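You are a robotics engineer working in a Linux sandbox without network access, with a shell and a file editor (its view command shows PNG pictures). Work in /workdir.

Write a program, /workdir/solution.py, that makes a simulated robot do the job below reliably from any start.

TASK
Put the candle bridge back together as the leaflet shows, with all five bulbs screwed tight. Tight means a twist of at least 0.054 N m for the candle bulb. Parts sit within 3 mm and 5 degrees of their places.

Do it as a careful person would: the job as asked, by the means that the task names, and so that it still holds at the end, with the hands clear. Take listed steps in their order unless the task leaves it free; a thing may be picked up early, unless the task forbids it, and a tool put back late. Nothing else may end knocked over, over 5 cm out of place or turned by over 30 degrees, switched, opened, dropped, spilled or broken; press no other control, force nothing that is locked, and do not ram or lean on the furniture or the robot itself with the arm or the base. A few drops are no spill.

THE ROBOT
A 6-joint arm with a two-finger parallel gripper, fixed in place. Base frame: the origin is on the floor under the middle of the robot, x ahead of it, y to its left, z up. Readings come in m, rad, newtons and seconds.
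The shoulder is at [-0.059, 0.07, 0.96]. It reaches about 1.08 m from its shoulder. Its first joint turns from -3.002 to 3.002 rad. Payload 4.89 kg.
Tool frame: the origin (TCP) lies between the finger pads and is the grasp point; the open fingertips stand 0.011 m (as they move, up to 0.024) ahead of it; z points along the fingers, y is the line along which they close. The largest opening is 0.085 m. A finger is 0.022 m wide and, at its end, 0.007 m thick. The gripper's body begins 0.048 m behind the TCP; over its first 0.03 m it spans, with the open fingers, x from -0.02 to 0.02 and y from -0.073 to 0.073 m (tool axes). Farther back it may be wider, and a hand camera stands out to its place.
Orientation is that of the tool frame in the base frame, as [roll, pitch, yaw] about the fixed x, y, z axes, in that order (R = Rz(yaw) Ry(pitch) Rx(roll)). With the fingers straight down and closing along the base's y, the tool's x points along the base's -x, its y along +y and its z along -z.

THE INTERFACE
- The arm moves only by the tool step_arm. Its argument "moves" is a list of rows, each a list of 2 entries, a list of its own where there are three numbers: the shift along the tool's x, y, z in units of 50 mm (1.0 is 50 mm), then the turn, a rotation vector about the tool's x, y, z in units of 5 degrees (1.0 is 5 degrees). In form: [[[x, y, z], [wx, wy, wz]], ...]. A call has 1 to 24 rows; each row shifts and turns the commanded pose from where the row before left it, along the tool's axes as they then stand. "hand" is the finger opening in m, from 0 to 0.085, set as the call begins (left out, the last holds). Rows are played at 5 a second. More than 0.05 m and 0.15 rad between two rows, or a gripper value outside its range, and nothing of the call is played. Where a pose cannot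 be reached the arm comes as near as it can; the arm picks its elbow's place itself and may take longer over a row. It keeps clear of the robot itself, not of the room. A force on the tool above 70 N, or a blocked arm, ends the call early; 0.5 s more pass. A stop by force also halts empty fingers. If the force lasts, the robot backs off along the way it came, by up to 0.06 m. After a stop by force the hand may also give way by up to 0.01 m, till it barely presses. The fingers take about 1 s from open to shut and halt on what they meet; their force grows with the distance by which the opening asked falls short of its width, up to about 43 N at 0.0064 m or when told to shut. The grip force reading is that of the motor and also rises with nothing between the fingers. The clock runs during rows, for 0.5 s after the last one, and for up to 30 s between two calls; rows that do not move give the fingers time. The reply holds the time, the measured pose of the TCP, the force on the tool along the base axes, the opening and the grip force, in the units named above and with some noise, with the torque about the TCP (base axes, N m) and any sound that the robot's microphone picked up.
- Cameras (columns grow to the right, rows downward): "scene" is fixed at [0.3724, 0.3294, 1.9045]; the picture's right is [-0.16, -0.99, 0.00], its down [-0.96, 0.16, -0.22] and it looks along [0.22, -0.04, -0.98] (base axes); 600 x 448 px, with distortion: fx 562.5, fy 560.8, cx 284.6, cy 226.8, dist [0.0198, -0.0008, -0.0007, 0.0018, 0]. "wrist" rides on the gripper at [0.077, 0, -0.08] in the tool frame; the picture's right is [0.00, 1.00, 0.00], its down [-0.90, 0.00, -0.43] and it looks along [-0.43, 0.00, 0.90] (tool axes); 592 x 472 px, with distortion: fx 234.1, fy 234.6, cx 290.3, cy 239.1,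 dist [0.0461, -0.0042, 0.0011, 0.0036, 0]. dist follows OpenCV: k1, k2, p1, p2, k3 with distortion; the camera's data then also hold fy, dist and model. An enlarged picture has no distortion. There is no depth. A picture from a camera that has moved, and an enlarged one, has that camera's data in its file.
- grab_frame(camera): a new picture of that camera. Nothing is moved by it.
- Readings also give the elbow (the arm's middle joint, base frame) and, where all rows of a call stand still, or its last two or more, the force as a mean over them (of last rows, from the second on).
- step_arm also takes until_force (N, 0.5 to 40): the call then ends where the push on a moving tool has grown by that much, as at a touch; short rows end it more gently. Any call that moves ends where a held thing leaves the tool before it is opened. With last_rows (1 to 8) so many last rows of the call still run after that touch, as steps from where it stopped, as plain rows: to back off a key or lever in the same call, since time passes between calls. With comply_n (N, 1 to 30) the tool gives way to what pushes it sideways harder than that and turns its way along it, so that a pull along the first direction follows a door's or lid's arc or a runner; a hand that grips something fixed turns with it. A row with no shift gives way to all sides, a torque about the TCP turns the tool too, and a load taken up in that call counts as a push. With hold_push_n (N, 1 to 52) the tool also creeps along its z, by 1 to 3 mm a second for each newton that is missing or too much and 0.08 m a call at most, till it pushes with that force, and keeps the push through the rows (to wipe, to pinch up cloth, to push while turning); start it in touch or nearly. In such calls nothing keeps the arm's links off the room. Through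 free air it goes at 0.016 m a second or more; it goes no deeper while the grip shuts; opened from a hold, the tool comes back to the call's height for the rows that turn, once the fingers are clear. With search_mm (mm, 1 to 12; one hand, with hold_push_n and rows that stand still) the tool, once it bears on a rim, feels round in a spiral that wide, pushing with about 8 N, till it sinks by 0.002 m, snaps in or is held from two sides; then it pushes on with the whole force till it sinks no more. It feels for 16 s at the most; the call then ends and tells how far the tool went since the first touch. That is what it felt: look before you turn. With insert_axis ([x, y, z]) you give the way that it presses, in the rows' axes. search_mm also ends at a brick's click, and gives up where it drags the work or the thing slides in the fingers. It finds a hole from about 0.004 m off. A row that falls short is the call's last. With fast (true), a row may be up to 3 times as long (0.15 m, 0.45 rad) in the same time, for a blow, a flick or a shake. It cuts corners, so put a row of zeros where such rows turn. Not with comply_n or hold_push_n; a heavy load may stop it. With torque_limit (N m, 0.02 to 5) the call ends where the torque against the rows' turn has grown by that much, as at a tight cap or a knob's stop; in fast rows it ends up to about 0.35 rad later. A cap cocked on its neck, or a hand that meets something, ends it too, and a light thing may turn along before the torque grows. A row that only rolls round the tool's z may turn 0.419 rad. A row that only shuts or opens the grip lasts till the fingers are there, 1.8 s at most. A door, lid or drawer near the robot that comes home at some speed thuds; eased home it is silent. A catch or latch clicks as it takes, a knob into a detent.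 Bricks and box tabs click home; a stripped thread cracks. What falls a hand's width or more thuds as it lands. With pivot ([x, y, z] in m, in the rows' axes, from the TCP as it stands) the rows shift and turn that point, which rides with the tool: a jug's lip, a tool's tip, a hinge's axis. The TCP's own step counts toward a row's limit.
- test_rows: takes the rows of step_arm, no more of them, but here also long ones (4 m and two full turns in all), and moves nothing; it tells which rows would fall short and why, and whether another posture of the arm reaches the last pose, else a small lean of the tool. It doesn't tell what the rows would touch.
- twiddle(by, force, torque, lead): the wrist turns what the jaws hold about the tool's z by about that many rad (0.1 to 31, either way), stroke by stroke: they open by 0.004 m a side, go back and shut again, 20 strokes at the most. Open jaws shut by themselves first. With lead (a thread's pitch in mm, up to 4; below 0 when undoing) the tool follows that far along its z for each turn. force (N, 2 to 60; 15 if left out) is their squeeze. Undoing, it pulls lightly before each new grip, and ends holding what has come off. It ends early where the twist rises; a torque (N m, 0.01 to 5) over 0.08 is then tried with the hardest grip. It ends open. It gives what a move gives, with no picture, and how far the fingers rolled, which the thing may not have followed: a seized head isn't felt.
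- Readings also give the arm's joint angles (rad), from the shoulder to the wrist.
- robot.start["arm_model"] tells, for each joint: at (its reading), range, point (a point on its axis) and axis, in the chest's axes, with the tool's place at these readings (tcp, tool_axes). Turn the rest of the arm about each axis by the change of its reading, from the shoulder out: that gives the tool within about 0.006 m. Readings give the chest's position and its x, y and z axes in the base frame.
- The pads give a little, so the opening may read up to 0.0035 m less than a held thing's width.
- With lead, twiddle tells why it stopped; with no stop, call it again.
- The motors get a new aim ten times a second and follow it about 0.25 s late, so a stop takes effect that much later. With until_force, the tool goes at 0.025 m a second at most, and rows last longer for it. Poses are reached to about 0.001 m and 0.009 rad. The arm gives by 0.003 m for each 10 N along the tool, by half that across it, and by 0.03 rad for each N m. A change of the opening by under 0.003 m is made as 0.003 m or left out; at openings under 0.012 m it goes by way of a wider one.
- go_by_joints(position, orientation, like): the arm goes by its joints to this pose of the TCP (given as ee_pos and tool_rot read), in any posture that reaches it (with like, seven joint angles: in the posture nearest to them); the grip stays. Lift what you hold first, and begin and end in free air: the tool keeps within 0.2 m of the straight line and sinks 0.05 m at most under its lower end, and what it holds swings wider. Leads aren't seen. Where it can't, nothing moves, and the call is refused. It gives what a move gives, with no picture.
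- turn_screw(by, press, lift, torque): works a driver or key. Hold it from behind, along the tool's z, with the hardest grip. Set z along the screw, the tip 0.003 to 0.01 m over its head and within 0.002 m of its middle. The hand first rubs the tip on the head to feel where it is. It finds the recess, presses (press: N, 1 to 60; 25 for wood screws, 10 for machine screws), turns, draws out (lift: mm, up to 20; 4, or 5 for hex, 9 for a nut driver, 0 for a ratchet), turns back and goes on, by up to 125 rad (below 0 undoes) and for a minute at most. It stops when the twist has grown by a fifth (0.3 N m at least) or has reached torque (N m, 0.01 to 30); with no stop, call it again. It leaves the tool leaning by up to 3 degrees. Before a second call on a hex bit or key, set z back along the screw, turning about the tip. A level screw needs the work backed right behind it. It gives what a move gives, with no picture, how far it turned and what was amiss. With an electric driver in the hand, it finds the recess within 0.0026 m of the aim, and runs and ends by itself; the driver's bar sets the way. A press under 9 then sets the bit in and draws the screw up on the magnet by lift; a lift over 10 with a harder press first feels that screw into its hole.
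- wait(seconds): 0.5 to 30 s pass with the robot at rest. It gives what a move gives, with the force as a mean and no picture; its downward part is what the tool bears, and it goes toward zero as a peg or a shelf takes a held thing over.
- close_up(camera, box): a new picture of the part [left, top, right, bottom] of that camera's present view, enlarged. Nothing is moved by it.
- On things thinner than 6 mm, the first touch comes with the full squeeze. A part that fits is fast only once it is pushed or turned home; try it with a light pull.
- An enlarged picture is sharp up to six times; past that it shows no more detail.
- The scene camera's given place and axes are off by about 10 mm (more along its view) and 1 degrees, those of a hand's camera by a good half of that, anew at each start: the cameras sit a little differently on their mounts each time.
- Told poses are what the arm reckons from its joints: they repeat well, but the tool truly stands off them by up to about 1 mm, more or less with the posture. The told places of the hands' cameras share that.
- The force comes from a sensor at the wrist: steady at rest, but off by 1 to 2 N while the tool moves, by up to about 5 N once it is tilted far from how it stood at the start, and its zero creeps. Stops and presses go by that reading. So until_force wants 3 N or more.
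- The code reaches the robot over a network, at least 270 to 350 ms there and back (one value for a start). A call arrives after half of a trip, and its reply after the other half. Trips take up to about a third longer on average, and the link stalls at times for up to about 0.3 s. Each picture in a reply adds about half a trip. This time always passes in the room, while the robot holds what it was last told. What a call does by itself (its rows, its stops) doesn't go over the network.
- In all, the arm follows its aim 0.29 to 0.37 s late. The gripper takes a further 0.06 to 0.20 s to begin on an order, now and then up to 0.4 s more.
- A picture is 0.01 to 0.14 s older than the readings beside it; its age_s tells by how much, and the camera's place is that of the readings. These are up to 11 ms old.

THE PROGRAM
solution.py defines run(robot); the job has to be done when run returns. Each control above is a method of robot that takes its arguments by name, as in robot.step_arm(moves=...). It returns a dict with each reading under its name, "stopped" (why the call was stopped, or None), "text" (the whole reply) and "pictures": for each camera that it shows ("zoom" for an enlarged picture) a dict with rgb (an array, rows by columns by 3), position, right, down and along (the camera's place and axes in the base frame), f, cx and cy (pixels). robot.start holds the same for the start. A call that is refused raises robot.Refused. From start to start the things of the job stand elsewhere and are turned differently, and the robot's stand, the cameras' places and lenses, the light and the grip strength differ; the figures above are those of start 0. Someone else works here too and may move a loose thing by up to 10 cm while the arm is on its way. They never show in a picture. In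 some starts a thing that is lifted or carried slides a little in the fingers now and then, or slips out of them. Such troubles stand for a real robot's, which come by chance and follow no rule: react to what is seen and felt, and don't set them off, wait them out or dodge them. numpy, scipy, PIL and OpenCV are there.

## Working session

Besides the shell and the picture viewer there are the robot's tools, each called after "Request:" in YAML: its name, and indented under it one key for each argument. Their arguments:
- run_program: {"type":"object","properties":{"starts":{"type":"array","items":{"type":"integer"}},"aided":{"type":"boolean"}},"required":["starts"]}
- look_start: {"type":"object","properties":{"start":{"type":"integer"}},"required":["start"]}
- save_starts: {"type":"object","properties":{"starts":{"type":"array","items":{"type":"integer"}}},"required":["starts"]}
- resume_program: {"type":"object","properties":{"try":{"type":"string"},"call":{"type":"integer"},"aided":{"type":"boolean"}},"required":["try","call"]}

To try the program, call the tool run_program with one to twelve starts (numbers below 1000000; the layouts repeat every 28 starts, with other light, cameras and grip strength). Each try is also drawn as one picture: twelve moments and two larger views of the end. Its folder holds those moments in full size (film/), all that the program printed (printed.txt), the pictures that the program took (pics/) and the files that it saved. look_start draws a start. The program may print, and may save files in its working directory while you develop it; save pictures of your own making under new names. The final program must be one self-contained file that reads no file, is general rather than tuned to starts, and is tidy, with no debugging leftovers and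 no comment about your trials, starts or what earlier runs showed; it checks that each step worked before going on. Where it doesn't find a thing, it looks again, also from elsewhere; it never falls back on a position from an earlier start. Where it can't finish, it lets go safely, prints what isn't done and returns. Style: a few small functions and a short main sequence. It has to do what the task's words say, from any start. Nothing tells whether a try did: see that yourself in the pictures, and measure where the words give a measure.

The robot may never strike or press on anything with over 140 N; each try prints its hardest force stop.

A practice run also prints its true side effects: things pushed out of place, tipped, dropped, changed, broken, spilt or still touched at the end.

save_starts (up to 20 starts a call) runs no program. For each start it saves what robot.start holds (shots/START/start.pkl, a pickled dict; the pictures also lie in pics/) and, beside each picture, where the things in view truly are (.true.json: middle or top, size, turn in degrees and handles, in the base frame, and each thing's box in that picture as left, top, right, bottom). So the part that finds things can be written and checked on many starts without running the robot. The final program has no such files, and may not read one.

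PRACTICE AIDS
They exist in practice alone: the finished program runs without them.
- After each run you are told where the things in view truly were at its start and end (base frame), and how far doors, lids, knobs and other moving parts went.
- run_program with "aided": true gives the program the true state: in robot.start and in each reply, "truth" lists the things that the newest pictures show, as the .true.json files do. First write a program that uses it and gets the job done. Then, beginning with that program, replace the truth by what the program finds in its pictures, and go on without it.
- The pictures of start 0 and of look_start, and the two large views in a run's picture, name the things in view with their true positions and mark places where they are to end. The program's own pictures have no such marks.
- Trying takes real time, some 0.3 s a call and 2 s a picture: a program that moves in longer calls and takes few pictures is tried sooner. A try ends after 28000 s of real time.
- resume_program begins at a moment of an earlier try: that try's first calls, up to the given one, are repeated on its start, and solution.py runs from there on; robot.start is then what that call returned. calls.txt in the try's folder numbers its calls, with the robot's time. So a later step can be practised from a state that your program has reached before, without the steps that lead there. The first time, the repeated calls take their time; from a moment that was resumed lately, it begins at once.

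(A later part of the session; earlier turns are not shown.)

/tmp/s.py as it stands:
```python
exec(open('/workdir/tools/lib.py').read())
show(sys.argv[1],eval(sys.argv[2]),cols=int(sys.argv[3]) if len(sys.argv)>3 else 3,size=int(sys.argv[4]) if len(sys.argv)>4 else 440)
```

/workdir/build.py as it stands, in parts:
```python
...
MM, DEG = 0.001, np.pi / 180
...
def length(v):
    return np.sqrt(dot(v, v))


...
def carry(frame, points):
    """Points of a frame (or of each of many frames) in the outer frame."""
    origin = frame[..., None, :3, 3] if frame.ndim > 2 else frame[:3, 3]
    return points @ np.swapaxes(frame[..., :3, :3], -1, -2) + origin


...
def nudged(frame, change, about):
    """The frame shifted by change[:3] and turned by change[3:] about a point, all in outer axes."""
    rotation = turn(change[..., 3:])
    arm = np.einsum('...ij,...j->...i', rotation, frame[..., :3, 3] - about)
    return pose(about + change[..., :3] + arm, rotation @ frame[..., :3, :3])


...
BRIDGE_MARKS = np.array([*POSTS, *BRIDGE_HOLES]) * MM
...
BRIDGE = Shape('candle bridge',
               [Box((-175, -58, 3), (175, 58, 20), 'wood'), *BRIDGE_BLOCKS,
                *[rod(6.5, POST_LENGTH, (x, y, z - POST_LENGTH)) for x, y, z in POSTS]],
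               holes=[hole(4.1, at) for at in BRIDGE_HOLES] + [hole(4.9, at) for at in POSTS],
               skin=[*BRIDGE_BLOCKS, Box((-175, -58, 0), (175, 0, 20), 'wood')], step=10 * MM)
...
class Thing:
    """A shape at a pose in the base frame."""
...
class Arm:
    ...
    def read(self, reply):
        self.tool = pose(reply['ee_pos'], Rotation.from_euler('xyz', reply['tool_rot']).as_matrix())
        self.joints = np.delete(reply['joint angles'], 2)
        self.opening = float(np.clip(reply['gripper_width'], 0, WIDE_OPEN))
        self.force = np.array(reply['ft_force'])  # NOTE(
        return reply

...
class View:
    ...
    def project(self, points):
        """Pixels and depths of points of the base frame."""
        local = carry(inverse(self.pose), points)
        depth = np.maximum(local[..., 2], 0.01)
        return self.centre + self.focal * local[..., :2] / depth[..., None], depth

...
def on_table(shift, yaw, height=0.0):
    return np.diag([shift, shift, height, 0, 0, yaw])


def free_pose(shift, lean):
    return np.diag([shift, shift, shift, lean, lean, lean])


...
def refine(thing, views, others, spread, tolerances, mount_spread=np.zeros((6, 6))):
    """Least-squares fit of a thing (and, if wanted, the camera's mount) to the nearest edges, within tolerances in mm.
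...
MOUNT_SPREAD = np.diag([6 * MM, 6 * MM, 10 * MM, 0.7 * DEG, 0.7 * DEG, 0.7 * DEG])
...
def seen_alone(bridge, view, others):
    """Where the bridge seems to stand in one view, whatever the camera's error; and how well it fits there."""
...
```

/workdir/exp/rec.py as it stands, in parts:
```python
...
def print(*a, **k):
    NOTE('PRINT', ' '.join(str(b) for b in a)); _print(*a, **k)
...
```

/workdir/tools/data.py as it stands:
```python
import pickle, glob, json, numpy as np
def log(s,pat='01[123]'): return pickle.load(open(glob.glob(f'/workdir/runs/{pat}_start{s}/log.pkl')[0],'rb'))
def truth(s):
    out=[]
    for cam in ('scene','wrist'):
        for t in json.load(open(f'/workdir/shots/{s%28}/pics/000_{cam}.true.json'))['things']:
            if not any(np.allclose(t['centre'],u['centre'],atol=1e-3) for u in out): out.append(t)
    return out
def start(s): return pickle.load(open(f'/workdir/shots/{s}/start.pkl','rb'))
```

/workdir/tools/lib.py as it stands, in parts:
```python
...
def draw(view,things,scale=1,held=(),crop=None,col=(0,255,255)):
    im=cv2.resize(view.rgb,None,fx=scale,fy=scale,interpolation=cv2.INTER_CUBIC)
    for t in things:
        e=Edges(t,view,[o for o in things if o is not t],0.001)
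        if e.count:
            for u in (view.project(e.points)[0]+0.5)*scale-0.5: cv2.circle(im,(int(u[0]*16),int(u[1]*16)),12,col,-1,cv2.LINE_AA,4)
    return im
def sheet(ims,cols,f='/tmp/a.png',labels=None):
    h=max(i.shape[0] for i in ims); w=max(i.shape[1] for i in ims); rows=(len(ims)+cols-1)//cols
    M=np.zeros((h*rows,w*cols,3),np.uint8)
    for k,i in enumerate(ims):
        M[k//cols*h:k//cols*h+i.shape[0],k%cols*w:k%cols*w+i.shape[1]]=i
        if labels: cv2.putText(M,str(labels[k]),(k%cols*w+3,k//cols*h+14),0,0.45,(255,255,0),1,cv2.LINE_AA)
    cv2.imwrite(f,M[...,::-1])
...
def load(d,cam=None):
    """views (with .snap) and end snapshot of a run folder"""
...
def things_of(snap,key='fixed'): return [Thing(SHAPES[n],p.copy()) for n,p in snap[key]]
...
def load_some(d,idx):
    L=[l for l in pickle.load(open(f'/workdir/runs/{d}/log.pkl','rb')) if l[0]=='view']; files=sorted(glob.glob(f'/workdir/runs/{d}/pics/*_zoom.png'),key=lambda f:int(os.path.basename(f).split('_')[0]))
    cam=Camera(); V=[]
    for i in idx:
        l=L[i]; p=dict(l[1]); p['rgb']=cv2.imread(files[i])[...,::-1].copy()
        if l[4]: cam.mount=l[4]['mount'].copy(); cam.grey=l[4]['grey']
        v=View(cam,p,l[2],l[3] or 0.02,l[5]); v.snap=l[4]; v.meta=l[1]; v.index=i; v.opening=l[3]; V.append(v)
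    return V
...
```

View /tmp/a.png

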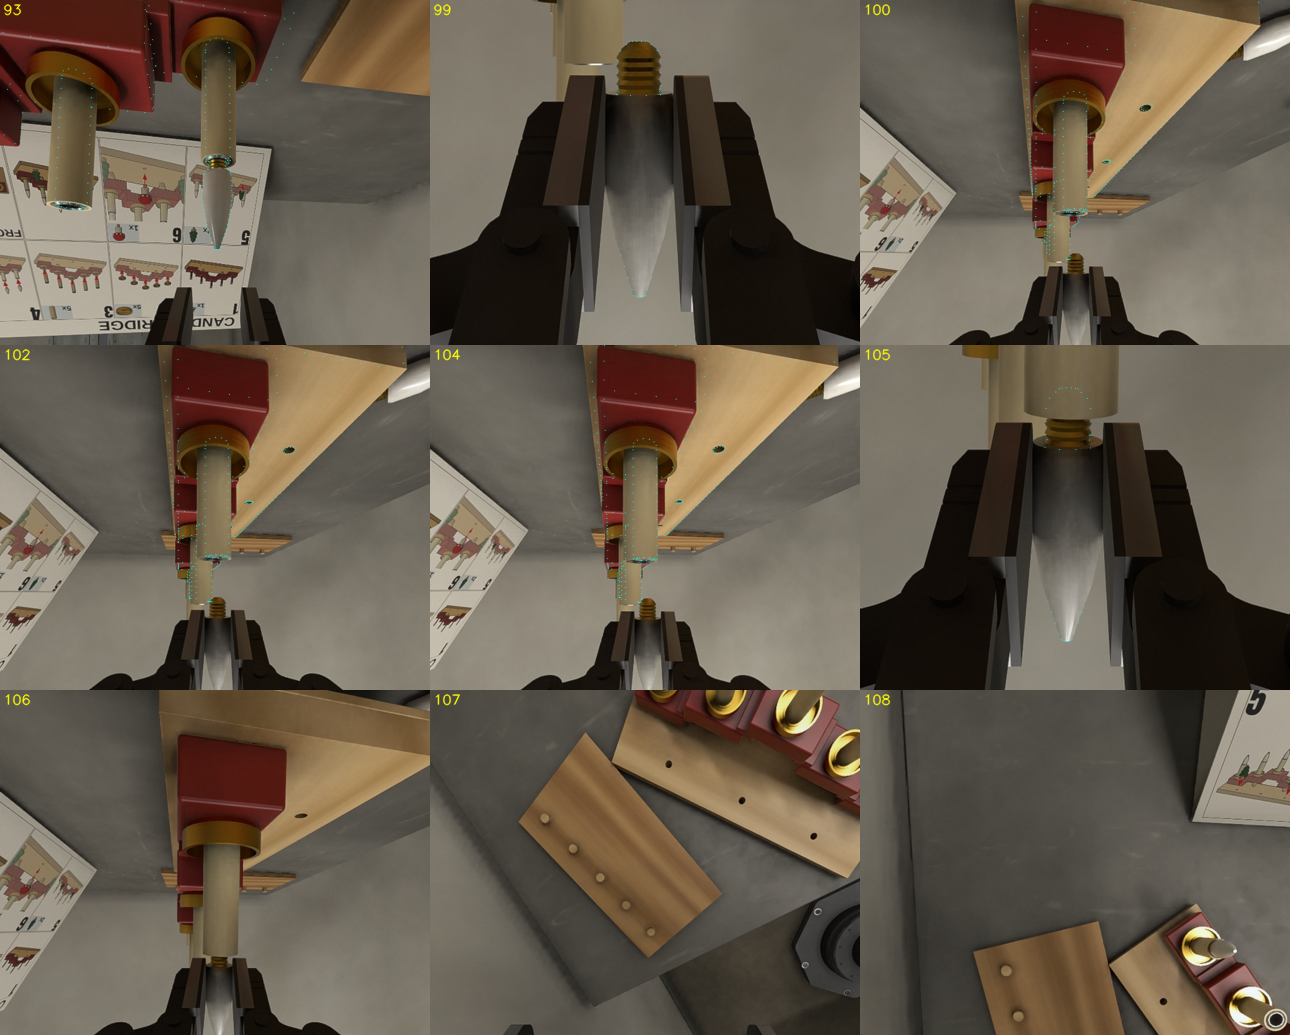

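```bash
cd /workdir && cat src/50_fit.py src/40_view.py; python3 /tmp/s.py 036_start58 "[100]" 1 1184
```

```text
# ---------------------------------------------------------------- fitting shapes to pictures

# A spread is a matrix whose rows are the likely errors of a pose: a shift and a turn, in the base frame.

def on_table(shift, yaw, height=0.0):
    return np.diag([shift, shift, height, 0, 0, yaw])


def free_pose(shift, lean):
    return np.diag([shift, shift, shift, lean, lean, lean])


def in_axes(frame):
    """Takes a spread from the axes of a frame to those of the base."""
    return np.kron(np.eye(2), frame[:3, :3].T)


class ColourSearch:
    """Scores poses of a shape by how well its skin covers the pixels of its colours that nothing else explains."""

    def __init__(self, shape, views):
        self.shape = shape
        self.maps = {view: {name: view.colour(name).copy() for name, _, _ in shape.skin} for view in views}

    def rule_out(self, things, margin=2 * MM, but=None):
        for view, maps in self.maps.items():
            covered = view.silhouette(things, margin, but) > 0
            for image in maps.values():
                image[covered] = np.minimum(image[covered], 0)

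    def tally(self, frames):
        """For each pose: the area (m2) that is seen in the right colour less that in a wrong one, and all that is seen."""
        matched, seen = np.zeros((2, len(frames)))
        middles = carry(frames, self.shape.middle[None])[:, 0]
        for view, maps in self.maps.items():
            near = np.flatnonzero(view.holds(middles, -length(self.shape.high - self.shape.middle) * view.focal / view.distance))
            towards_eye = unit(carry(inverse(frames[near]), view.eye[None])[:, 0] - self.shape.middle)
            for name, points, normals in self.shape.skin if len(near) else ():
                pixels, depth = view.project(carry(frames[near], points))
                areas = np.maximum(towards_eye @ normals.T, 0) * (sample(view.depth, pixels) > depth - 2 * MM)
                if name == 'white':  # shows only where the light from above falls on it
                    areas *= ramp(frames[near, 2, :3] @ unit(normals).T, -0.05, 0.25)
                matched[near] += dot(areas, sample(maps[name], pixels))
                seen[near] += areas.sum(-1)
        return matched, seen

    def match(self, frames):
        return self.tally(frames)[0]

    def share(self, thing):
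        """The match of one thing as a share of its area in view, from -1 to 1."""
        matched, seen = self.tally(thing.pose[None])
        return matched[0] / max(seen[0], 1e-9)

    def seeds(self, frames):
        """The poses, each shifted sideways so that its skin lies behind some pixel of the shape's main colour."""
        rays = [view.rays(3.0 * np.argwhere(maps[self.shape.colour][::3, ::3] > 0.3)[:, ::-1]) for view, maps in self.maps.items()]
        eyes = np.repeat([view.eye for view in self.maps], [len(some) for some in rays], 0)
        if not len(eyes):
            return frames[:0]
        chosen = RANDOM.integers(len(eyes), size=len(frames))
        eyes, rays = eyes[chosen], np.vstack(rays)[chosen]
        skin = np.vstack([points for name, points, _ in self.shape.skin if name == self.shape.colour])
        anchors = carry(frames, skin[RANDOM.integers(len(skin), size=(len(frames), 1))])[:, 0]
        spots = eyes + rays * ((anchors - eyes)[:, 2] / np.minimum(rays[:, 2], -0.05))[:, None]
        return shifted(frames, (spots - anchors) * [1, 1, 0])

    def best(self, seeds, spread, starts=4):
        """The best pose that is reached from the most promising seeds."""
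        found = np.array([self.improve(seed, spread, tries=100) for seed in seeds[np.argsort(-self.match(seeds))[:starts]]])
        return found[self.match(found).argmax()]

    def improve(self, frame, spread, rounds=8, tries=200):
        about = carry(frame, self.shape.middle)
        return nudged(frame, climb(lambda c: self.match(nudged(frame, c, about)), spread, rounds, tries), about)


def climb(score, spread, rounds=8, tries=200):
    """Cross-entropy search for the change of pose that scores best."""
    best, mix = np.zeros(6), spread
    for _ in range(rounds):
        changes = best + RANDOM.standard_normal((tries, len(mix))) @ mix
        changes[0] = best
        elite = changes[np.argsort(-score(changes))[:tries // 10]]
        mix = np.vstack([0.9 * (elite - best) / np.sqrt(len(elite)), 0.3 * mix])
        mix = np.linalg.qr(mix, mode='r')
        best = elite[:len(elite) // 2].mean(0)
    return best


class Edges:
    """The visible outline of a thing in one view, with the picture's edge strength across it."""
    SAMPLES = 41

    def __init__(self, thing, view, others, reach):
        points, tangents = thing.shape.outline(carry(inverse(thing.pose), view.eye))
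        points, tangents = carry(thing.pose, points), tangents @ thing.pose[:3, :3].T
        pixels, depth = view.project(points)
        keep = sample(view.free, pixels) > 0.99
        keep[keep] = in_sight(points[keep], view.eye, [thing, *others])
        self.points, pixels, depth = points[keep], pixels[keep], depth[keep]
        self.view, self.count = view, keep.sum()
        if not self.count:
            return
        along = unit(view.project(self.points + 1e-4 * tangents[keep])[0] - pixels)
        across = along[:, ::-1] * [1, -1]
        self.pixel = depth / view.focal
        self.normals = np.column_stack([across, -dot(across, pixels - view.centre) / view.focal]) @ view.pose[:3, :3].T
        self.step = np.maximum(2 * reach / self.SAMPLES, 0.5 * self.pixel)
        offsets = (np.arange(self.SAMPLES + 2) - self.SAMPLES // 2 - 1) * (self.step / self.pixel)[:, None]
        lines = pixels[:, None] + offsets[..., None] * across[:, None]
        tones = sum(sample(view.smooth, lines + k * along[:, None]) for k in (-2, 0, 2)) / 3 / view.camera.grey
        level = cv2.GaussianBlur(tones, (13, 1), 3, borderType=cv2.BORDER_REPLICATE)[:, 1:-1] + 0.05
        light = tones ** 2.2
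        self.strength = np.tanh(length((light[:, 2:] - light[:, :-2]) / level ** 1.7) / 0.9)
        self.strength *= np.all((lines[:, 1:-1] > 1) & (lines[:, 1:-1] < np.array(view.free.shape[::-1]) - 2), -1)

    def slopes(self, about):
        """How the outline moves across itself as the thing shifts and turns about a point."""
        return np.hstack([self.normals, np.cross(self.points - about, self.normals)])

    def score(self, moves):
        at = np.clip(np.int32(moves / self.step + self.SAMPLES / 2), 0, self.SAMPLES - 1)
        return self.strength[np.arange(self.count), at].sum(-1)

    def nearest(self, tolerance):
        """Offset and strength of the picture's edge that best answers each point of the outline."""
        left, middle, right = self.strength[:, :-2], self.strength[:, 1:-1], self.strength[:, 2:]
        peak = (middle > left) & (middle >= right) & (middle > 0.15)
        steps = np.arange(middle.shape[1]) - middle.shape[1] // 2
        offsets = (steps + 0.5 * (right - left) / np.maximum(2 * middle - left - right, 1e-6)) * self.step[:, None]
        tolerance = np.maximum(tolerance, self.pixel)[:, None]
        worth = peak * middle / (1 + (offsets / tolerance) ** 2) ** 2
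        best = np.arange(self.count), worth.argmax(1)
        return np.where(peak[best], offsets[best], 0), worth[best]


def edges_of(thing, views, others, reach):
    found = [Edges(thing, view, [other for other in others if other is not thing], reach) for view in views]
    return [edges for edges in found if edges.count > 5]


def align(thing, views, others, spread):
    """Search the neighbourhood of a thing's pose for where its outline lies on edges."""
    outlines = edges_of(thing, views, others, 2.5 * length(spread[:, :3]).max())
    about = thing.middle
    slopes = [edges.slopes(about) for edges in outlines]
    if outlines:
        change = climb(lambda c: sum(e.score(c @ s.T) for e, s in zip(outlines, slopes)), spread, tries=300)
        thing.pose = nudged(thing.pose, change, about)


def refine(thing, views, others, spread, tolerances, mount_spread=np.zeros((6, 6))):
    """Least-squares fit of a thing (and, if wanted, the camera's mount) to the nearest edges, within tolerances in mm.

    Returns the share of the outline that is matched.
    """
    total = np.zeros(12)
    for tolerance in np.array(tolerances) * MM:
        outlines = edges_of(thing, views, others, 3 * tolerance)
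        if not outlines:
            return 0.0
        rows = np.vstack([np.hstack([edges.slopes(thing.middle) @ spread.T,
                                     -edges.slopes(edges.view.eye) @ (mount_spread @ in_axes(edges.view.pose)).T])
                          for edges in outlines])
        offsets, worth = np.hstack([edges.nearest(tolerance) for edges in outlines])
        weighted = rows.T * worth / (np.concatenate([edges.pixel for edges in outlines]) ** 2 + (0.3 * MM) ** 2)
        change = np.linalg.solve(weighted @ rows + np.eye(12), weighted @ offsets - total)
        total += change
        thing.pose = nudged(thing.pose, change[:6] @ spread, thing.middle)
        outlines[0].view.camera.mount += change[6:] @ mount_spread
    return np.mean(ramp(worth, 0.05, 0.25))

# ---------------------------------------------------------------- pictures

def colour_map(name, rgb, grey, bulb_size):
    """How much (0 to 1) each pixel looks like the named colour, given the grey in which the table is shown."""
    red, green, blue = np.moveaxis(np.log(np.float32(rgb / grey) + 0.04), -1, 0)
    redness, yellowness = red - green, green - blue
    redness_at_most = redness + 0.2 * ramp(rgb[..., 0], 245, 253)
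    if name == 'wood':
        return ramp(yellowness + 0.06 * ramp(rgb[..., 1], 245, 253), 0.12, 0.22) * ramp(redness_at_most, 0.03, 0.08) * ramp(redness, 0.5, 0.4)
    if name == 'red':
        return ramp(redness - np.maximum(yellowness, 0), 0.12, 0.28)
    if name == 'print':
        return ramp(redness_at_most + yellowness, 0.12, 0.25) * ramp(rgb[..., 2], 235, 215)
    if name == 'paper':
        return ramp(green, -0.4, 0.4) * ramp(red - blue, 0.25, 0.15)
    if name == 'green':
        return ramp(redness_at_most, -0.1, -0.25) * ramp(yellowness, 0, 0.1)
    if name == 'brass':
        glare = np.maximum(ramp(green, 0.7, 0.85), ramp(rgb[..., 2], 225, 245))
        return np.maximum(ramp(yellowness - redness, 0.25, 0.4) * ramp(redness_at_most, -0.08, 0), glare)
    if name == 'cream':
        lit = ramp(yellowness, 0.08, 0.14) * ramp(yellowness, 0.5, 0.4) * ramp(green, -0.6, -0.3)
        return np.maximum(lit * ramp(redness_at_most, -0.05, 0) * ramp(redness, 0.18, 0.12), 0.4 * colour_map('wood', rgb, grey, bulb_size))
    ground = cv2.morphologyEx(blue, cv2.MORPH_OPEN, np.ones((bulb_size, bulb_size), np.uint8))
    return ramp(blue - ground, 0.08, 0.25) * ramp(yellowness, 0.2, 0.13) * ramp(np.abs(redness), 0.2, 0.12) * ramp(green, -0.5, -0.1)


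class Camera:
    """What is learnt about the wrist camera: its true place on its mount and how it shows the table's grey."""

    def __init__(self):
        self.mount, self.grey = np.zeros(6), np.full(3, 90.0)

    @property
    def correction(self):
        return pose(self.mount[:3], turn(self.mount[3:]))


def camera_pose(picture):
    return pose(picture['position'], np.column_stack([picture[axis] for axis in ('right', 'down', 'along')]))


class View:
    """An enlarged picture of the wrist camera, with the hand masked out."""

    def __init__(self, camera, picture, tool, opening, distance=0.4):
        self.camera, self.tool, self.distance = camera, tool, distance
        self.rgb = np.asarray(picture['rgb'])[..., :3]
        self.focal, self.centre = picture['f'], np.array([picture['cx'], picture['cy']])
        self.told = camera_pose(picture)
        self.smooth = cv2.GaussianBlur(self.rgb.astype(np.float32), (0, 0), 0.8)
        self.mask(hand_boxes(opening), 3 * MM)

    def mask(self, boxes, margin):
        """Leave out the pixels that these boxes of the hand cover."""
        self.free = 1 - np.float32(self.cover([carry(self.tool, box) for box in boxes], margin))
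        self.depth, self.colours = 9 * self.free, {}

    @property
    def pose(self):
        return self.told @ self.camera.correction

    @property
    def eye(self):
        return self.pose[:3, 3]

    def project(self, points):
        """Pixels and depths of points of the base frame."""
        local = carry(inverse(self.pose), points)
        depth = np.maximum(local[..., 2], 0.01)
        return self.centre + self.focal * local[..., :2] / depth[..., None], depth

    def rays(self, pixels):
        """Directions of the lines of sight through some pixels, scaled to unit depth."""
        return np.column_stack([(pixels - self.centre) / self.focal, np.ones(len(pixels))]) @ self.pose[:3, :3].T

    def holds(self, points, border=0):
        pixels, _ = self.project(points)
        return np.all((pixels > border) & (pixels < np.array(self.free.shape[::-1]) - border), -1)

    def hide_behind(self, things):
        """Note for each pixel how deep the camera can see before it meets the hand or one of the things."""
        self.depth = 9 * self.free
        for thing in things:
            eye = carry(inverse(thing.pose), self.eye)
            for piece in thing.shape.pieces:
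                rows, columns = np.nonzero(self.cover([carry(thing.pose, piece.hull)]))
                rays = self.rays(np.column_stack([columns, rows])) @ thing.pose[:3, :3] + 1e-9
                entry = np.minimum((piece.low - eye) / rays, (piece.high - eye) / rays).max(1)
                self.depth[rows, columns] = np.minimum(self.depth[rows, columns], entry)

    def cover(self, clouds, margin=0.0):
        """Mask of the convex hulls of some clouds of points."""
        mask = np.zeros(self.rgb.shape[:2], np.uint8)
        for cloud in clouds:
            pixels, depth = self.project(cloud)
            hull = cv2.convexHull(np.int32(np.clip(np.round(pixels), -8000, 8000)))
            cv2.fillConvexPoly(mask, hull, 1)
            cv2.polylines(mask, [hull], True, 1, int(np.clip(2 * margin * self.focal / depth.max(), 1, 200)))
        return mask

    def silhouette(self, things, margin=0.0, but=None):
        """Mask of the things, without their pieces of one colour."""
        return self.cover([carry(thing.pose, piece.hull) for thing in things for piece in thing.shape.pieces
                           if not but or piece.colour != but], margin)

    def colour(self, name):
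        """Map from -1 (not of this colour) over 0 (hidden by the hand) to 1."""
        if name not in self.colours:
            bulb_size = int(24 * MM * self.focal / self.distance) | 1
            likeness = colour_map(name, self.smooth, self.camera.grey, bulb_size)
            self.colours[name] = np.float32(2 * likeness - 1) * self.free
        return self.colours[name]


def sample(image, pixels):
    """Interpolated values of an image; zero outside it."""
    flat = np.float32(pixels.reshape(-1, 2))
    padded = np.vstack([flat, np.zeros((-len(flat) % 1000, 2), np.float32)]).reshape(-1, 1000, 2)
    values = cv2.remap(image, padded, None, cv2.INTER_LINEAR)
    return values.reshape((-1,) + image.shape[2:])[:len(flat)].reshape(pixels.shape[:-1] + image.shape[2:])
```

View /tmp/a.png

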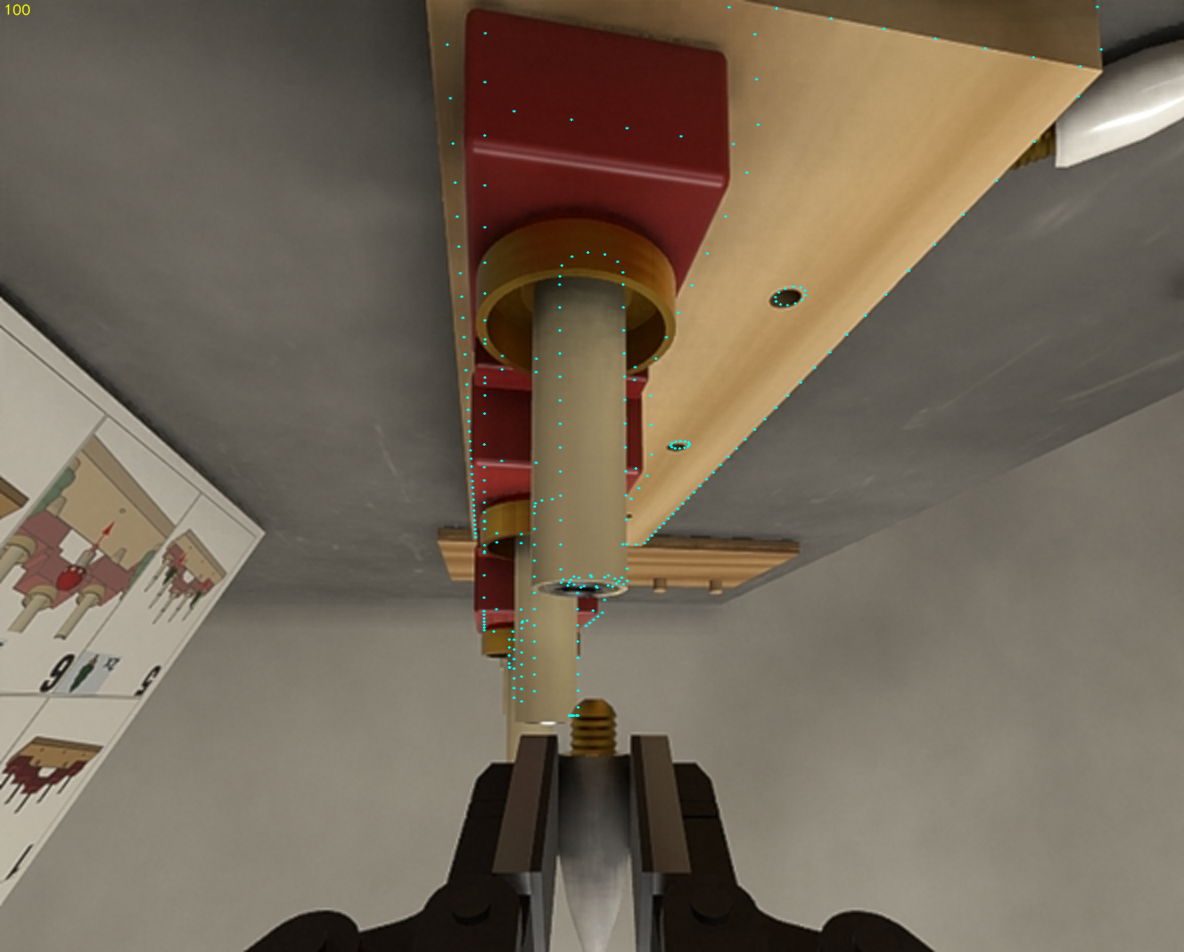

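```bash
cd /workdir && cat src/60_scene.py; for d in runs/036_start* runs/032_start{7,11,16}; do echo $d $(grep ' slid ' $d/notes.txt | head -60| python3 -c "
import sys,re,numpy as np
L=[[float(x) for x in re.findall(r'-?\d+\.\d+',l)] for l in sys.stdin]
s=np.array([max(l[:-3]) for l in L]); m=np.array([np.hypot(*l[-3:-1]) for l in L])
print('support',np.percentile(s,[0,10,50,90]).round(2),'moved',np.percentile(m,[50,90,100]).round(2))"); done; head -5 runs/036_start58/notes.txt; grep -E ' (insert|feel) ' runs/036_start77/notes.txt | cut -c1-160 | tail -14
```

```text
# ---------------------------------------------------------------- what stands on the table

BOARDS = PEG_BOARD, HOLE_BOARD, VALVE_RACK
MOUNT_SPREAD = np.diag([6 * MM, 6 * MM, 10 * MM, 0.7 * DEG, 0.7 * DEG, 0.7 * DEG])


def random_yaws(count):
    return pose(axes=turn(UP * RANDOM.uniform(0, 2 * np.pi, (count, 1))))


def standing_at(search, rest, count=4000):
    """The best pose by colour of a large thing, whose pose at the origin is given."""
    seeds = search.seeds(random_yaws(count) @ rest)
    return search.best(seeds, on_table(15 * MM, 8 * DEG)) if len(seeds) else None


def settle(thing, views, others):
    """Fit a large standing thing to its edges; returns how well it fits."""
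    align(thing, views, others, on_table(8 * MM, 3 * DEG))
    return refine(thing, views, others, on_table(10 * MM, 3 * DEG, 2 * MM), (4, 2.5, 1.5))


def settle_either_way(shape, frame, views, others):
    """Fit a board as it stands and turned round; returns the better fit and the board."""
    tries = [Thing(shape, frame @ pose(axes=turn(UP * flip))) for flip in (0, np.pi)]
    return max(((settle(thing, views, others), thing) for thing in tries), key=lambda fit: fit[0])


def find_large(shape, rest, views, others):
    """Look for the bridge or the leaflet anywhere in the views."""
    search = ColourSearch(shape, views)
    search.rule_out(others, 10 * MM)
    for _ in range(3):
        frame = standing_at(search, rest, 8000)
        thing = None if frame is None else Thing(shape, frame)
        support = thing and settle(thing, views, others)
        NOTE('large', shape.name, support, thing and search.share(thing))
        if thing and min(support, search.share(thing)) > 0.2 and support + search.share(thing) > 0.75:
            return thing
    raise Trouble(f'the {shape.name} is not in view')


def find_slabs(views, bridge):
    """Rough poses of the three wooden slabs that stand beside the bridge."""
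    search, frames = ColourSearch(HOLE_BOARD, views), []
    search.rule_out([bridge])
    for _ in BOARDS:
        frames.append(standing_at(search, pose(bridge.pose[2, 3] * UP)))
        if frames[-1] is None:
            raise Trouble('a board is not in view')
        search.rule_out([Thing(HOLE_BOARD, frames[-1])], 20 * MM)
    return frames


def name_boards(frames, views, others):
    """The peg board, the hole board and the valve rack, told apart by how well they fit at the slabs' poses."""
    fits = []
    for shape in BOARDS:
        search = ColourSearch(shape, views)
        search.rule_out(others)
        tries = [settle_either_way(shape, search.improve(frame, on_table(10 * MM, 4 * DEG), 5, 80), views, others) for frame in frames]
        fits.append([(support + search.share(board), board) for support, board in tries])
    NOTE('boards', np.array([[score for score, _ in row] for row in fits]))
    best = max(([fits[kind][slab] for kind, slab in enumerate(order)] for order in itertools.permutations(range(3))),
               key=lambda choice: sum(score for score, _ in choice))
    if min(score for score, _ in best) < 1:
        raise Trouble('a board is not in view')
    return [thing for _, thing in best]


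def seen_alone(bridge, view, others):
    """Where the bridge seems to stand in one view, whatever the camera's error; and how well it fits there."""
    alone = Thing(BRIDGE, bridge.pose)
    for edges in edges_of(alone, [view], others, 25 * MM):
        across = np.linalg.svd((view.eye - alone.middle)[None])[2][1:]
        shifts = np.array(list(itertools.product(np.arange(-25, 26) * MM, repeat=2))) @ across
        alone.pose = shifted(alone.pose, shifts[edges.score(shifts @ edges.normals.T).argmax()])
    return alone, refine(alone, [view], others, free_pose(8 * MM, 1.5 * DEG), (4, 3, 3, 2, 2, 1.5, 1, 1))


def calibrate(bridge, views, others):
    """Find the camera's true place on the hand from views of the bridge that differ in the hand's attitude."""
    camera = views[0].camera
    spread = np.concatenate([MOUNT_SPREAD.diagonal(), on_table(20 * MM, 2 * DEG, 20 * MM).diagonal()])

    def errors(values):
        camera.mount, change = np.split(values * spread, 2)
        points = carry(nudged(bridge.pose, change, bridge.middle), BRIDGE_MARKS)
        return np.concatenate([values, *[(view.project(points)[0] - pixels).ravel() for view, pixels in seen]])

    for _ in range(2):
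        fits = [(view, *seen_alone(bridge, view, others)) for view in views]
        seen = [(view, view.project(carry(alone.pose, BRIDGE_MARKS))[0]) for view, alone, support in fits if support > 0.6]
        camera.mount, change = np.split(least_squares(errors, np.zeros(12), loss='soft_l1').x * spread, 2)
        bridge.pose = nudged(bridge.pose, change, bridge.middle)
    return refine(bridge, views, others, on_table(5 * MM, 1 * DEG, 5 * MM), (2, 1.5, 1, 1, 0.7, 0.7, 0.7), MOUNT_SPREAD)
runs/036_start58 support [0.21 0.29 0.68 0.87] moved [ 1.94 6.41 14.93]
runs/036_start73 support [0.59 0.68 0.79 0.93] moved [0.39 1.02 1.57]
runs/036_start76 support [0.59 0.65 0.81 0.92] moved [0.45 0.83 1.18]
runs/036_start77 support [0.6 0.66 0.77 0.9 ] moved [0.45 1.03 1.59]
runs/032_start7 support [0.58 0.67 0.8 0.9 ] moved [0.41 0.81 1.17]
runs/032_start11 support [0.5 0.61 0.71 0.87] moved [1.05 3.49 5.03]
runs/032_start16 support [0.55 0.61 0.74 0.87] moved [0.4 0.69 0.98]
v2 c7 large candle bridge 0.70 0.93
v2 c7 boards (1.66 1.51 1.06 1.50 1.89 1.16 0.85 0.73 1.76)
v2 c7 large leaflet 0.89 0.76
v14 c33 boards (1.69 1.38 0.89 1.50 1.72 0.88 0.97 1.15 1.42)
v16 c37 inspect <ring [556 319 744] t0> [<ring [554 318 746] t1>] []
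v98 c285 insert stopped in row 9: FORCE 3.60 8.00 (-0.03 -0.19) (-0.80 0.30 0.80)
v111 c329 insert stopped in row 8: FORCE 0.30 8.00 (0.33 -0.86) (0.80 0.60 1.20)
v111 c330 feel stopped in row 1: it sank and bears again, or is held from two sides 9.09 (1.73 -6.66) (1.30 0.00 1.20)
v113 c335 insert stopped in row 8: FORCE 0.52 8.00 (-0.11 -0.21) (1.00 0.20 0.90)
v113 c336 feel stopped in row 1: it sank and bears again, or is held from two sides 9.02 (-1.41 -6.91) (1.00 0.00 1.50)
v115 c341 insert stopped in row 8: FORCE 0.26 8.00 (0.06 -0.65) (0.90 0.50 1.60)
v115 c342 feel stopped in row 1: it sank and bears again, or is held from two sides 8.96 (0.26 -6.55) (0.90 0.50 1.20)
v117 c347 insert stopped in row 8: FORCE 0.36 8.00 (0.25 0.32) (1.30 0.40 1.10)
v117 c348 feel stopped in row 1: it sank and bears again, or is held from two sides 9.16 (2.35 -6.68) (0.80 0.70 1.00)
v122 c368 insert stopped in row 9: FORCE 3.93 8.00 (0.21 -0.08) (2.00 1.50 1.40)
v130 c395 insert stopped in row 10: FORCE 3.88 8.00 (-0.24 -0.40) (-1.50 1.50 2.20)
v138 c421 insert None 8.17 8.00 (-0.09 0.34) (-0.80 0.10 0.10)
v144 c439 insert None 11.63 12.00 (0.38 0.39) (-0.30 0.00 1.30)
v150 c456 insert None 11.30 12.00 (0.89 0.47) (1.50 -1.80 2.20)
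```

```bash
cd /workdir && cat > /tmp/c1.py <<'E'
exec(open('/workdir/tools/lib.py').read())
d=sys.argv[1]
V=load_some(d,range(3,16)); cam=V[0].camera
print('used',cam.mount[:3]/MM,cam.mount[3:]/DEG)
T=things_of(V[-1].snap); bridge=T[0]; print(bridge.middle)
for v in V[:6]:
    a=Thing(BRIDGE,bridge.pose); s0=refine(a,[v],[T[4]],free_pose(1e-6,1e-6),(1,)); a,s=seen_alone(bridge,v,[T[4]]); print(v.index,'%.2f %.2f'%(s0,s),(a.middle-bridge.middle)/MM, v.focal)
sheet([cv2.resize(draw(v,[bridge],2),(640,510),interpolation=cv2.INTER_AREA) for v in V[:6]],3)
E
python3 /tmp/c1.py 036_start58; python3 /tmp/c1.py 032_start11; python3 /tmp/c1.py 036_start77;  python3 /tmp/c1.py 036_start73; python3 /tmp/c1.py 036_start58 >/dev/null
```

```text
used [1.64  1.109 1.073] [ 1.07  -0.246  0.516]
[0.69  0.18  0.822]
3 0.92 0.93 [ 0.106 -0.066  0.245] 568.5
4 0.50 0.81 [ 2.173 -0.734  1.752] 383.4
5 0.65 0.95 [-1.306 -1.068 -1.263] 668.4
6 0.82 0.84 [-0.03  -0.144 -0.039] 417.1
7 0.65 0.85 [-0.059  0.573 -1.376] 456.7
8 0.74 0.87 [0.506 0.191 0.559] 419.1
used [ 0.528 -6.459  2.8  ] [ 0.044  0.8   -0.435]
[0.491 0.244 0.822]
3 0.90 0.90 [ 0.479  0.354 -0.216] 466.4
4 0.70 0.84 [-1.076 -0.228 -1.451] 387.5
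5 0.86 0.86 [0.32  0.34  0.197] 648.3
6 0.95 0.94 [-0.036 -0.379  0.242] 414.8
7 0.84 0.84 [-0.21  -0.028 -0.318] 484.3
8 0.75 0.85 [-0.535  0.365 -1.234] 419.6
used [ 2.407 -7.714 -2.964] [-0.443 -0.144  0.174]
[0.555 0.23  0.822]
3 0.89 0.90 [ 0.111  0.011 -0.092] 569.8
4 0.84 0.84 [-0.055 -0.016 -0.15 ] 489.8
5 0.75 0.77 [ 0.132 -0.377 -0.661] 460.9
6 0.87 0.88 [ 0.064 -0.033  0.056] 435.7
7 0.80 0.81 [-0.038  0.193 -0.323] 454.3
8 0.94 0.94 [-0.12   0.074  0.291] 473.7
used [ 0.582  7.408 -2.233] [ 0.222  0.788 -0.467]
[0.755 0.229 0.823]
3 0.89 0.90 [ 0.006 -0.136  0.364] 570.1
4 0.87 0.86 [-0.252  0.026 -0.325] 498.9
5 0.80 0.84 [ 0.443  0.333 -0.941] 481.2
6 0.87 0.87 [ 0.029  0.191 -0.079] 477.5
7 0.93 0.94 [0.307 0.262 0.903] 506.0
8 0.88 0.89 [-0.165  0.109 -0.323] 417.5
```

View /tmp/a.png

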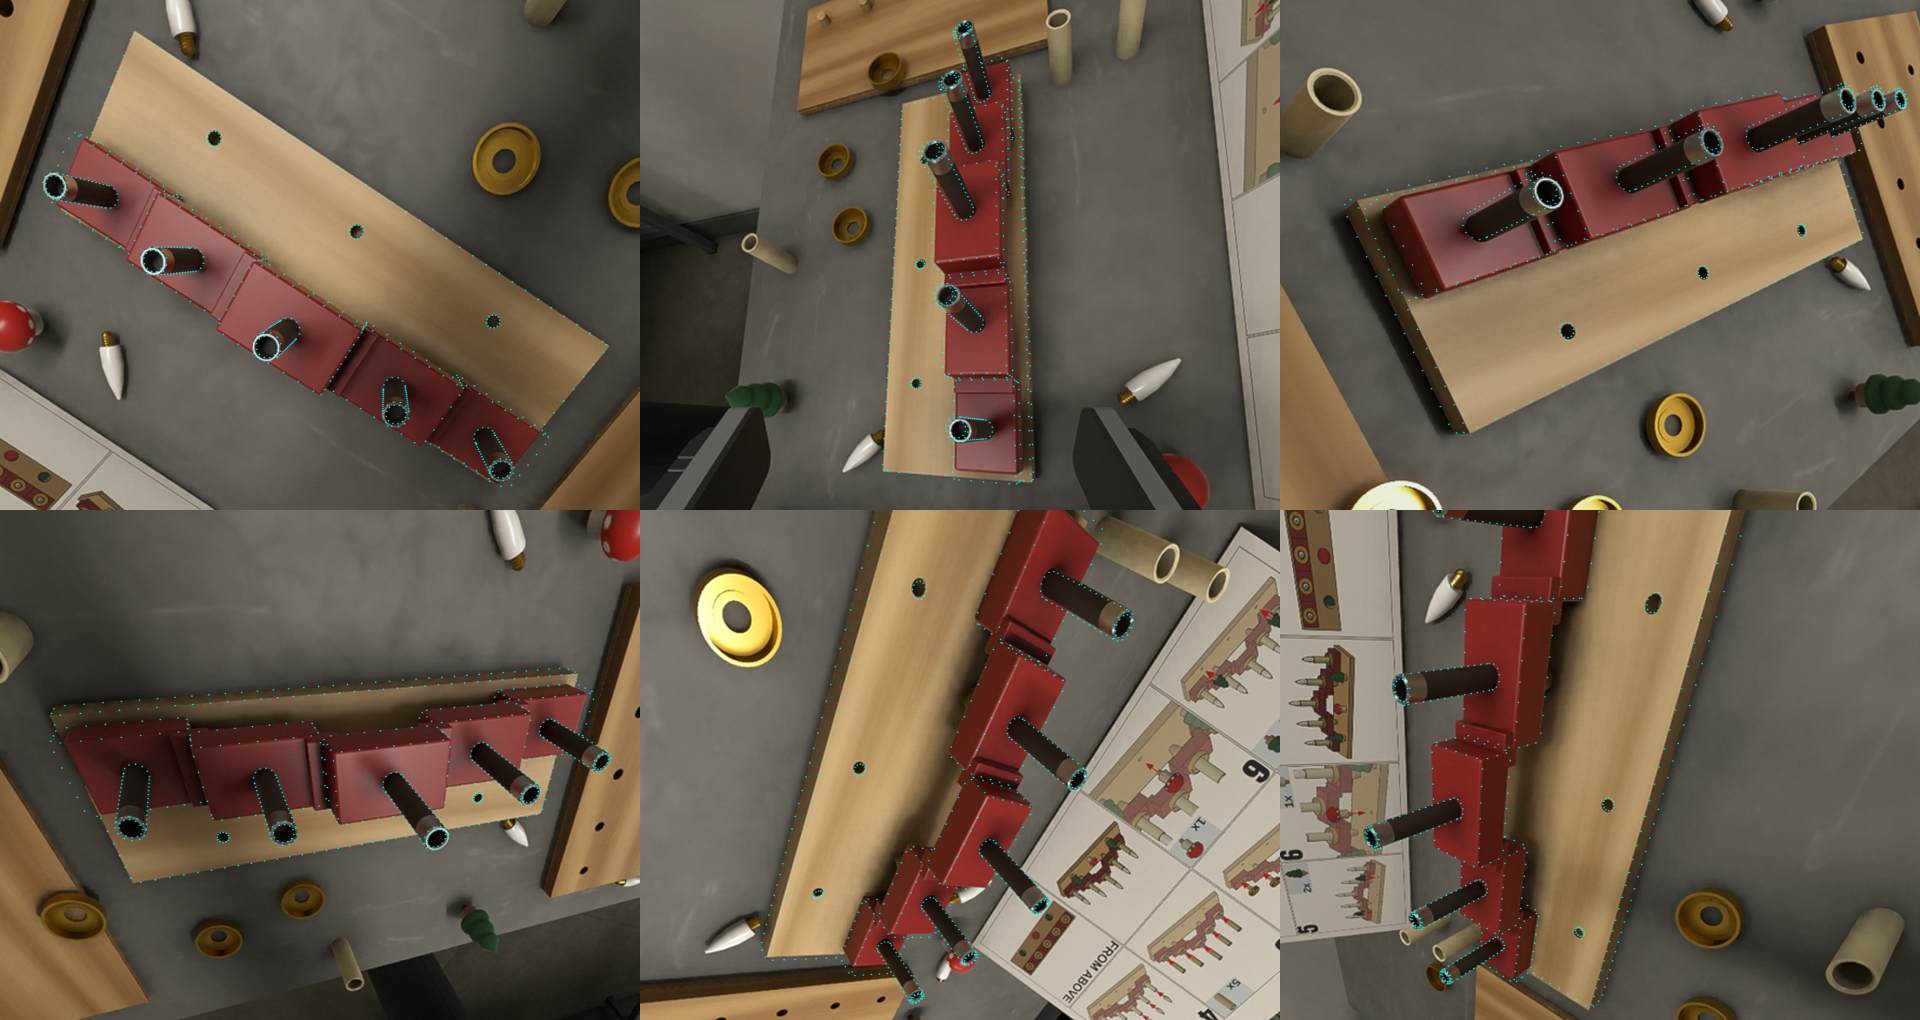

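```bash
cd /workdir && cat > /tmp/c2.py <<'E'
exec(open('/workdir/tools/lib.py').read())
def bundle(V,bridge,extra=False,marks=None):
    cam=V[0].camera; base=bridge.pose
    spread=np.concatenate([MOUNT_SPREAD.diagonal(), on_table(20*MM,2*DEG,20*MM).diagonal(),[0.02*extra]])
    def errors(values):
        x=values*spread; cam.mount=x[:6]
        pts=carry(nudged(base,x[6:12],bridge.middle),BRIDGE_MARKS)
        return np.concatenate([values,*[((v.project(pts)[0]-v.centre)*(1+x[12])+v.centre-px).ravel() for v,px in marks]])
    r=least_squares(errors,np.zeros(13),loss='soft_l1'); x=r.x*spread
    e=errors(r.x)[13:].reshape(len(marks),-1)
    print('mount',x[:3]/MM,x[3:6]/DEG,'f',round(x[12],4),'bridge',carry(nudged(base,x[6:12],bridge.middle),BRIDGE.middle)*1e3,'rms',np.sqrt((e**2).mean(1)).round(2))
for d in sys.argv[1:]:
    V=load_some(d,range(3,16)); cam=V[0].camera; m0=cam.mount.copy()
    print(d,'used',cam.mount[:3]/MM,cam.mount[3:]/DEG)
    T=things_of(V[-1].snap); bridge=T[0]
    fits=[(v,*seen_alone(bridge,v,[T[4]])) for v in V[:6]]
    marks=[(v,v.project(carry(a.pose,BRIDGE_MARKS))[0]) for v,a,s in fits if s>0.6]
    bundle(V,bridge,False,marks); bundle(V,bridge,True,marks)
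    print([round(v.meta['age_s'],3) for v in V[:6]] if 'age_s' in V[0].meta else V[0].meta.keys())
E
python3 /tmp/c2.py 036_start58 032_start11 036_start77 036_start73 036_start76 032_start7
```

```text
036_start58 used [1.64  1.109 1.073] [ 1.07  -0.246  0.516]
mount [0.888 1.072 1.383] [ 1.096 -0.037  0.27 ] f 0.0 bridge [690.147 179.96  821.672] rms [0.62 2.19 2.01 0.4  1.5  1.08]
mount [0.905 0.785 2.402] [ 1.039 -0.033  0.248] f -0.0044 bridge [690.129 179.975 821.684] rms [0.65 2.21 1.91 0.45 1.46 1.11]
[0.109, 0.098, 0.106, 0.124, 0.123, 0.106]
032_start11 used [ 0.528 -6.459  2.8  ] [ 0.044  0.8   -0.435]
mount [ 1.013 -6.21   2.622] [ 0.08   0.712 -0.365] f 0.0 bridge [490.559 243.898 822.2  ] rms [0.9  0.92 1.11 0.66 0.32 1.08]
mount [ 1.105 -5.893  1.606] [ 0.145  0.697 -0.363] f 0.0047 bridge [490.587 243.903 822.123] rms [0.9  0.93 1.02 0.7  0.35 1.03]
[0.103, 0.128, 0.11, 0.117, 0.112, 0.108]
036_start77 used [ 2.407 -7.714 -2.964] [-0.443 -0.144  0.174]
mount [ 2.341 -7.772 -3.039] [-0.452 -0.118  0.125] f 0.0 bridge [554.866 230.064 822.485] rms [0.33 0.19 0.32 0.15 0.31 0.32]
mount [ 2.345 -7.79  -2.951] [-0.456 -0.119  0.125] f -0.0003 bridge [554.864 230.064 822.487] rms [0.33 0.19 0.32 0.15 0.31 0.32]
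[0.035, 0.052, 0.048, 0.042, 0.047, 0.041]
036_start73 used [ 0.582  7.408 -2.233] [ 0.222  0.788 -0.467]
mount [ 0.874  7.258 -2.356] [ 0.194  0.695 -0.36 ] f 0.0 bridge [754.825 229.214 822.589] rms [0.29 0.31 0.34 0.41 0.66 0.33]
mount [ 0.871  7.231 -2.26 ] [ 0.188  0.696 -0.36 ] f -0.0004 bridge [754.823 229.214 822.591] rms [0.29 0.3  0.34 0.41 0.66 0.33]
[0.036, 0.046, 0.036, 0.035, 0.028, 0.04]
036_start76 used [  2.413   2.954 -16.5  ] [ 0.328 -0.062  0.305]
mount [  2.387   3.05  -16.469] [ 0.342 -0.073  0.337] f 0.0 bridge [230.073 644.699 822.652] rms [0.3  0.35 0.28 0.18 0.18 0.16]
mount [  2.418   3.294 -17.148] [ 0.387 -0.077  0.333] f 0.0028 bridge [230.079 644.691 822.65 ] rms [0.29 0.34 0.26 0.16 0.16 0.12]
[0.048, 0.038, 0.018, 0.037, 0.042, 0.028]
032_start7 used [-2.065 -7.643  3.425] [ 0.275  0.612 -0.224]
mount [-1.988 -7.647  3.474] [ 0.279  0.586 -0.188] f 0.0 bridge [750.523 272.054 822.323] rms [0.4  0.17 0.37 0.15 0.3  0.21]
mount [-1.985 -7.638  3.438] [ 0.281  0.586 -0.188] f 0.0002 bridge [750.523 272.053 822.323] rms [0.4  0.17 0.37 0.15 0.3  0.21]
[0.02, 0.035, 0.031, 0.042, 0.028, 0.042]
```

```bash
cd /workdir && ls runs/036_start58/pics | head -8; cat runs/036_start58/pics/$(ls runs/036_start58/pics | grep zoom.json | sed -n 5p); echo; cat > /tmp/c3.py <<'E'
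exec(open('/tmp/c2.py').read().split('for d in sys.argv')[0])
import json,io,contextlib
for d in sorted(os.listdir('/workdir/runs')):
    if not('028'<=d[:3]<='036') or not os.path.exists(f'/workdir/runs/{d}/log.pkl') or d[:3] in ('033','034','035'): continue
    try: V=load_some(d,range(3,15))
    except Exception as e: continue
    if V[0].snap is None: continue
    cam=V[0].camera
    T=things_of(V[-1].snap); bridge=T[0]
    fits=[(v,*seen_alone(bridge,v,[T[4]])) for v in V[:6]]
    marks=[(v,v.project(carry(a.pose,BRIDGE_MARKS))[0]) for v,a,s in fits if s>0.6]
    o=io.StringIO()
    with contextlib.redirect_stdout(o): bundle(V,bridge,False,marks)
    J=sorted(glob.glob(f'/workdir/runs/{d}/pics/*_zoom.json'),key=lambda f:int(os.path.basename(f).split('_')[0]))
    dp=[length(np.array(json.load(open(J[v.index]))['position'])-v.meta['position'])/MM for v in V[:6]]
    print(d,'age %.3f'%np.mean([v.meta['age_s'] for v in V[:6]]),o.getvalue().split('rms')[1].strip(),np.round(dp,1))
E
python3 /tmp/c3.py
```

```text
000_scene.json
000_scene.png
000_wrist.json
000_wrist.png
004_zoom.json
004_zoom.png
006_zoom.json
006_zoom.png
{"position": [0.7815, 0.0396, 1.0779], "right": [0.9389, 0.0017, -0.3442], "down": [-0.0817, -0.9703, -0.2278], "along": [-0.3344, 0.242, -0.9108], "f": 383.4, "cx": 265.3, "cy": 300.0, "age_s": 0.098}
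028_start30 age 0.042 [0.2  0.17 0.2  0.3  0.34 0.25] [0.7 2.4 2.6 2.1 1.7 2.2]
028_start32 age 0.031 [0.22 0.33 0.37 0.26 0.2  0.23] [0.7 2.3 2.5 1.  2.2 2.2]
028_start33 age 0.045 [0.35 0.6  0.39 0.41 0.38 0.19] [0.3 1.2 2.2 1.5 0.9 1. ]
028_start35 age 0.031 [0.31 0.54 0.55 0.32 0.37 0.48] [1.3 2.3 0.9 2.  1.2 0.7]
028_start36 age 0.084 [0.46 0.29 0.37 0.52 0.39 0.25] [0.4 1.2 2.  0.5 1.5 1.7]
028_start40 age 0.034 [0.21 0.19 0.19 0.16 0.31 0.26] [0.6 1.9 1.8 1.5 2.2 1.2]
028_start41 age 0.089 [0.27 0.18 0.22 0.15 0.2  0.32] [0.7 2.4 2.7 2.2 2.5 1.1]
028_start42 age 0.032 [0.33 0.22 0.2  0.28 0.29 0.16] [0.2 2.7 1.5 2.4 0.3 2. ]
028_start43 age 0.029 [0.41 0.35 0.36 0.37 0.38 0.56] [0.6 1.3 2.  1.5 1.1 2.4]
028_start45 age 0.083 [0.19 0.22 0.31 0.35 0.2  0.31] [1.6 2.9 1.3 2.4 2.3 1.2]
028_start46 age 0.045 [0.4  0.25 0.42 0.44 0.33 0.22] [0.8 1.4 2.1 1.6 0.9 1.7]
029_start50 age 0.033 [0.49 0.38 0.24 0.52 0.22 0.46] [0.4 1.2 2.1 0.7 1.  2.2]
029_start52 age 0.032 [0.31 0.54 0.59 0.55 0.37 0.42] [0.8 2.  2.2 2.8 1.3 2.8]
029_start53 age 0.022 [0.36 0.27 0.25 0.14 0.27 0.26] [0.5 1.3 2.5 0.5 2.8 1.2]
029_start54 age 0.035 [0.29 0.18 0.21 0.24 0.21 0.17] [1.  1.6 1.5 0.5 1.6 1.8]
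029_start55 age 0.039 [0.12 0.24 0.27 0.2  0.13 0.15] [0.7 1.5 2.  1.8 0.9 2.3]
030_start17 age 0.039 [0.09 0.09 0.19 0.26 0.15 0.18] [1.1 1.7 1.6 2.6 1.  2. ]
030_start21 age 0.093 [0.21 0.14 0.48 0.33 0.69 0.29] [0.6 0.9 1.4 2.1 1.7 0.5]
030_start23 age 0.042 [0.3  0.08 0.23 0.28 0.42 0.32] [0.6 1.2 1.1 3.1 0.3 1.4]
030_start6 age 0.028 [0.15 0.31 0.33 0.3  0.35 0.32] [0.2 2.  2.4 2.1 1.6 2.7]
031_start11 age 0.112 [0.83 0.86 1.13 0.77 0.35 0.97] [0.6 0.6 2.6 2.9 1.5 1.2]
031_start16 age 0.027 [0.32 0.29 0.38 0.3  0.39 0.21] [0.4 1.1 2.  1.2 1.4 1.8]
031_start17 age 0.033 [0.06 0.22 0.14 0.25 0.22 0.32] [1.2 1.6 1.6 2.8 0.8 2.1]
031_start20 age 0.105 [0.27 0.3  0.33 0.28 0.34 0.24] [1.7 2.5 1.2 0.8 1.7 1.4]
032_start11 age 0.113 [0.9  0.92 1.11 0.66 0.32 1.08] [0.6 0.5 2.7 2.9 1.5 1.2]
032_start16 age 0.031 [0.15 0.19 0.25 0.29 0.4  0.23] [0.3 0.7 1.8 1.1 1.5 1.9]
032_start17 age 0.035 [0.15 0.28 0.17 0.25 0.27 0.3 ] [1.2 1.7 1.5 2.8 0.9 2.1]
032_start7 age 0.033 [0.4  0.17 0.37 0.15 0.3  0.21] [1.7 2.1 1.  1.8 0.9 2. ]
036_start58 age 0.111 [0.62 2.19 2.01 0.4  1.5  1.08] [0.6 2.2 2.1 1.6 1.2 1.7]
036_start73 age 0.037 [0.29 0.31 0.34 0.41 0.66 0.33] [0.6 1.9 0.8 1.6 0.8 1.2]
036_start76 age 0.035 [0.3  0.35 0.28 0.18 0.18 0.16] [1.5 1.8 2.  2.1 0.9 2.5]
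036_start77 age 0.044 [0.33 0.19 0.32 0.15 0.31 0.32] [0.8 2.6 1.8 1.  1.  1.7]
```

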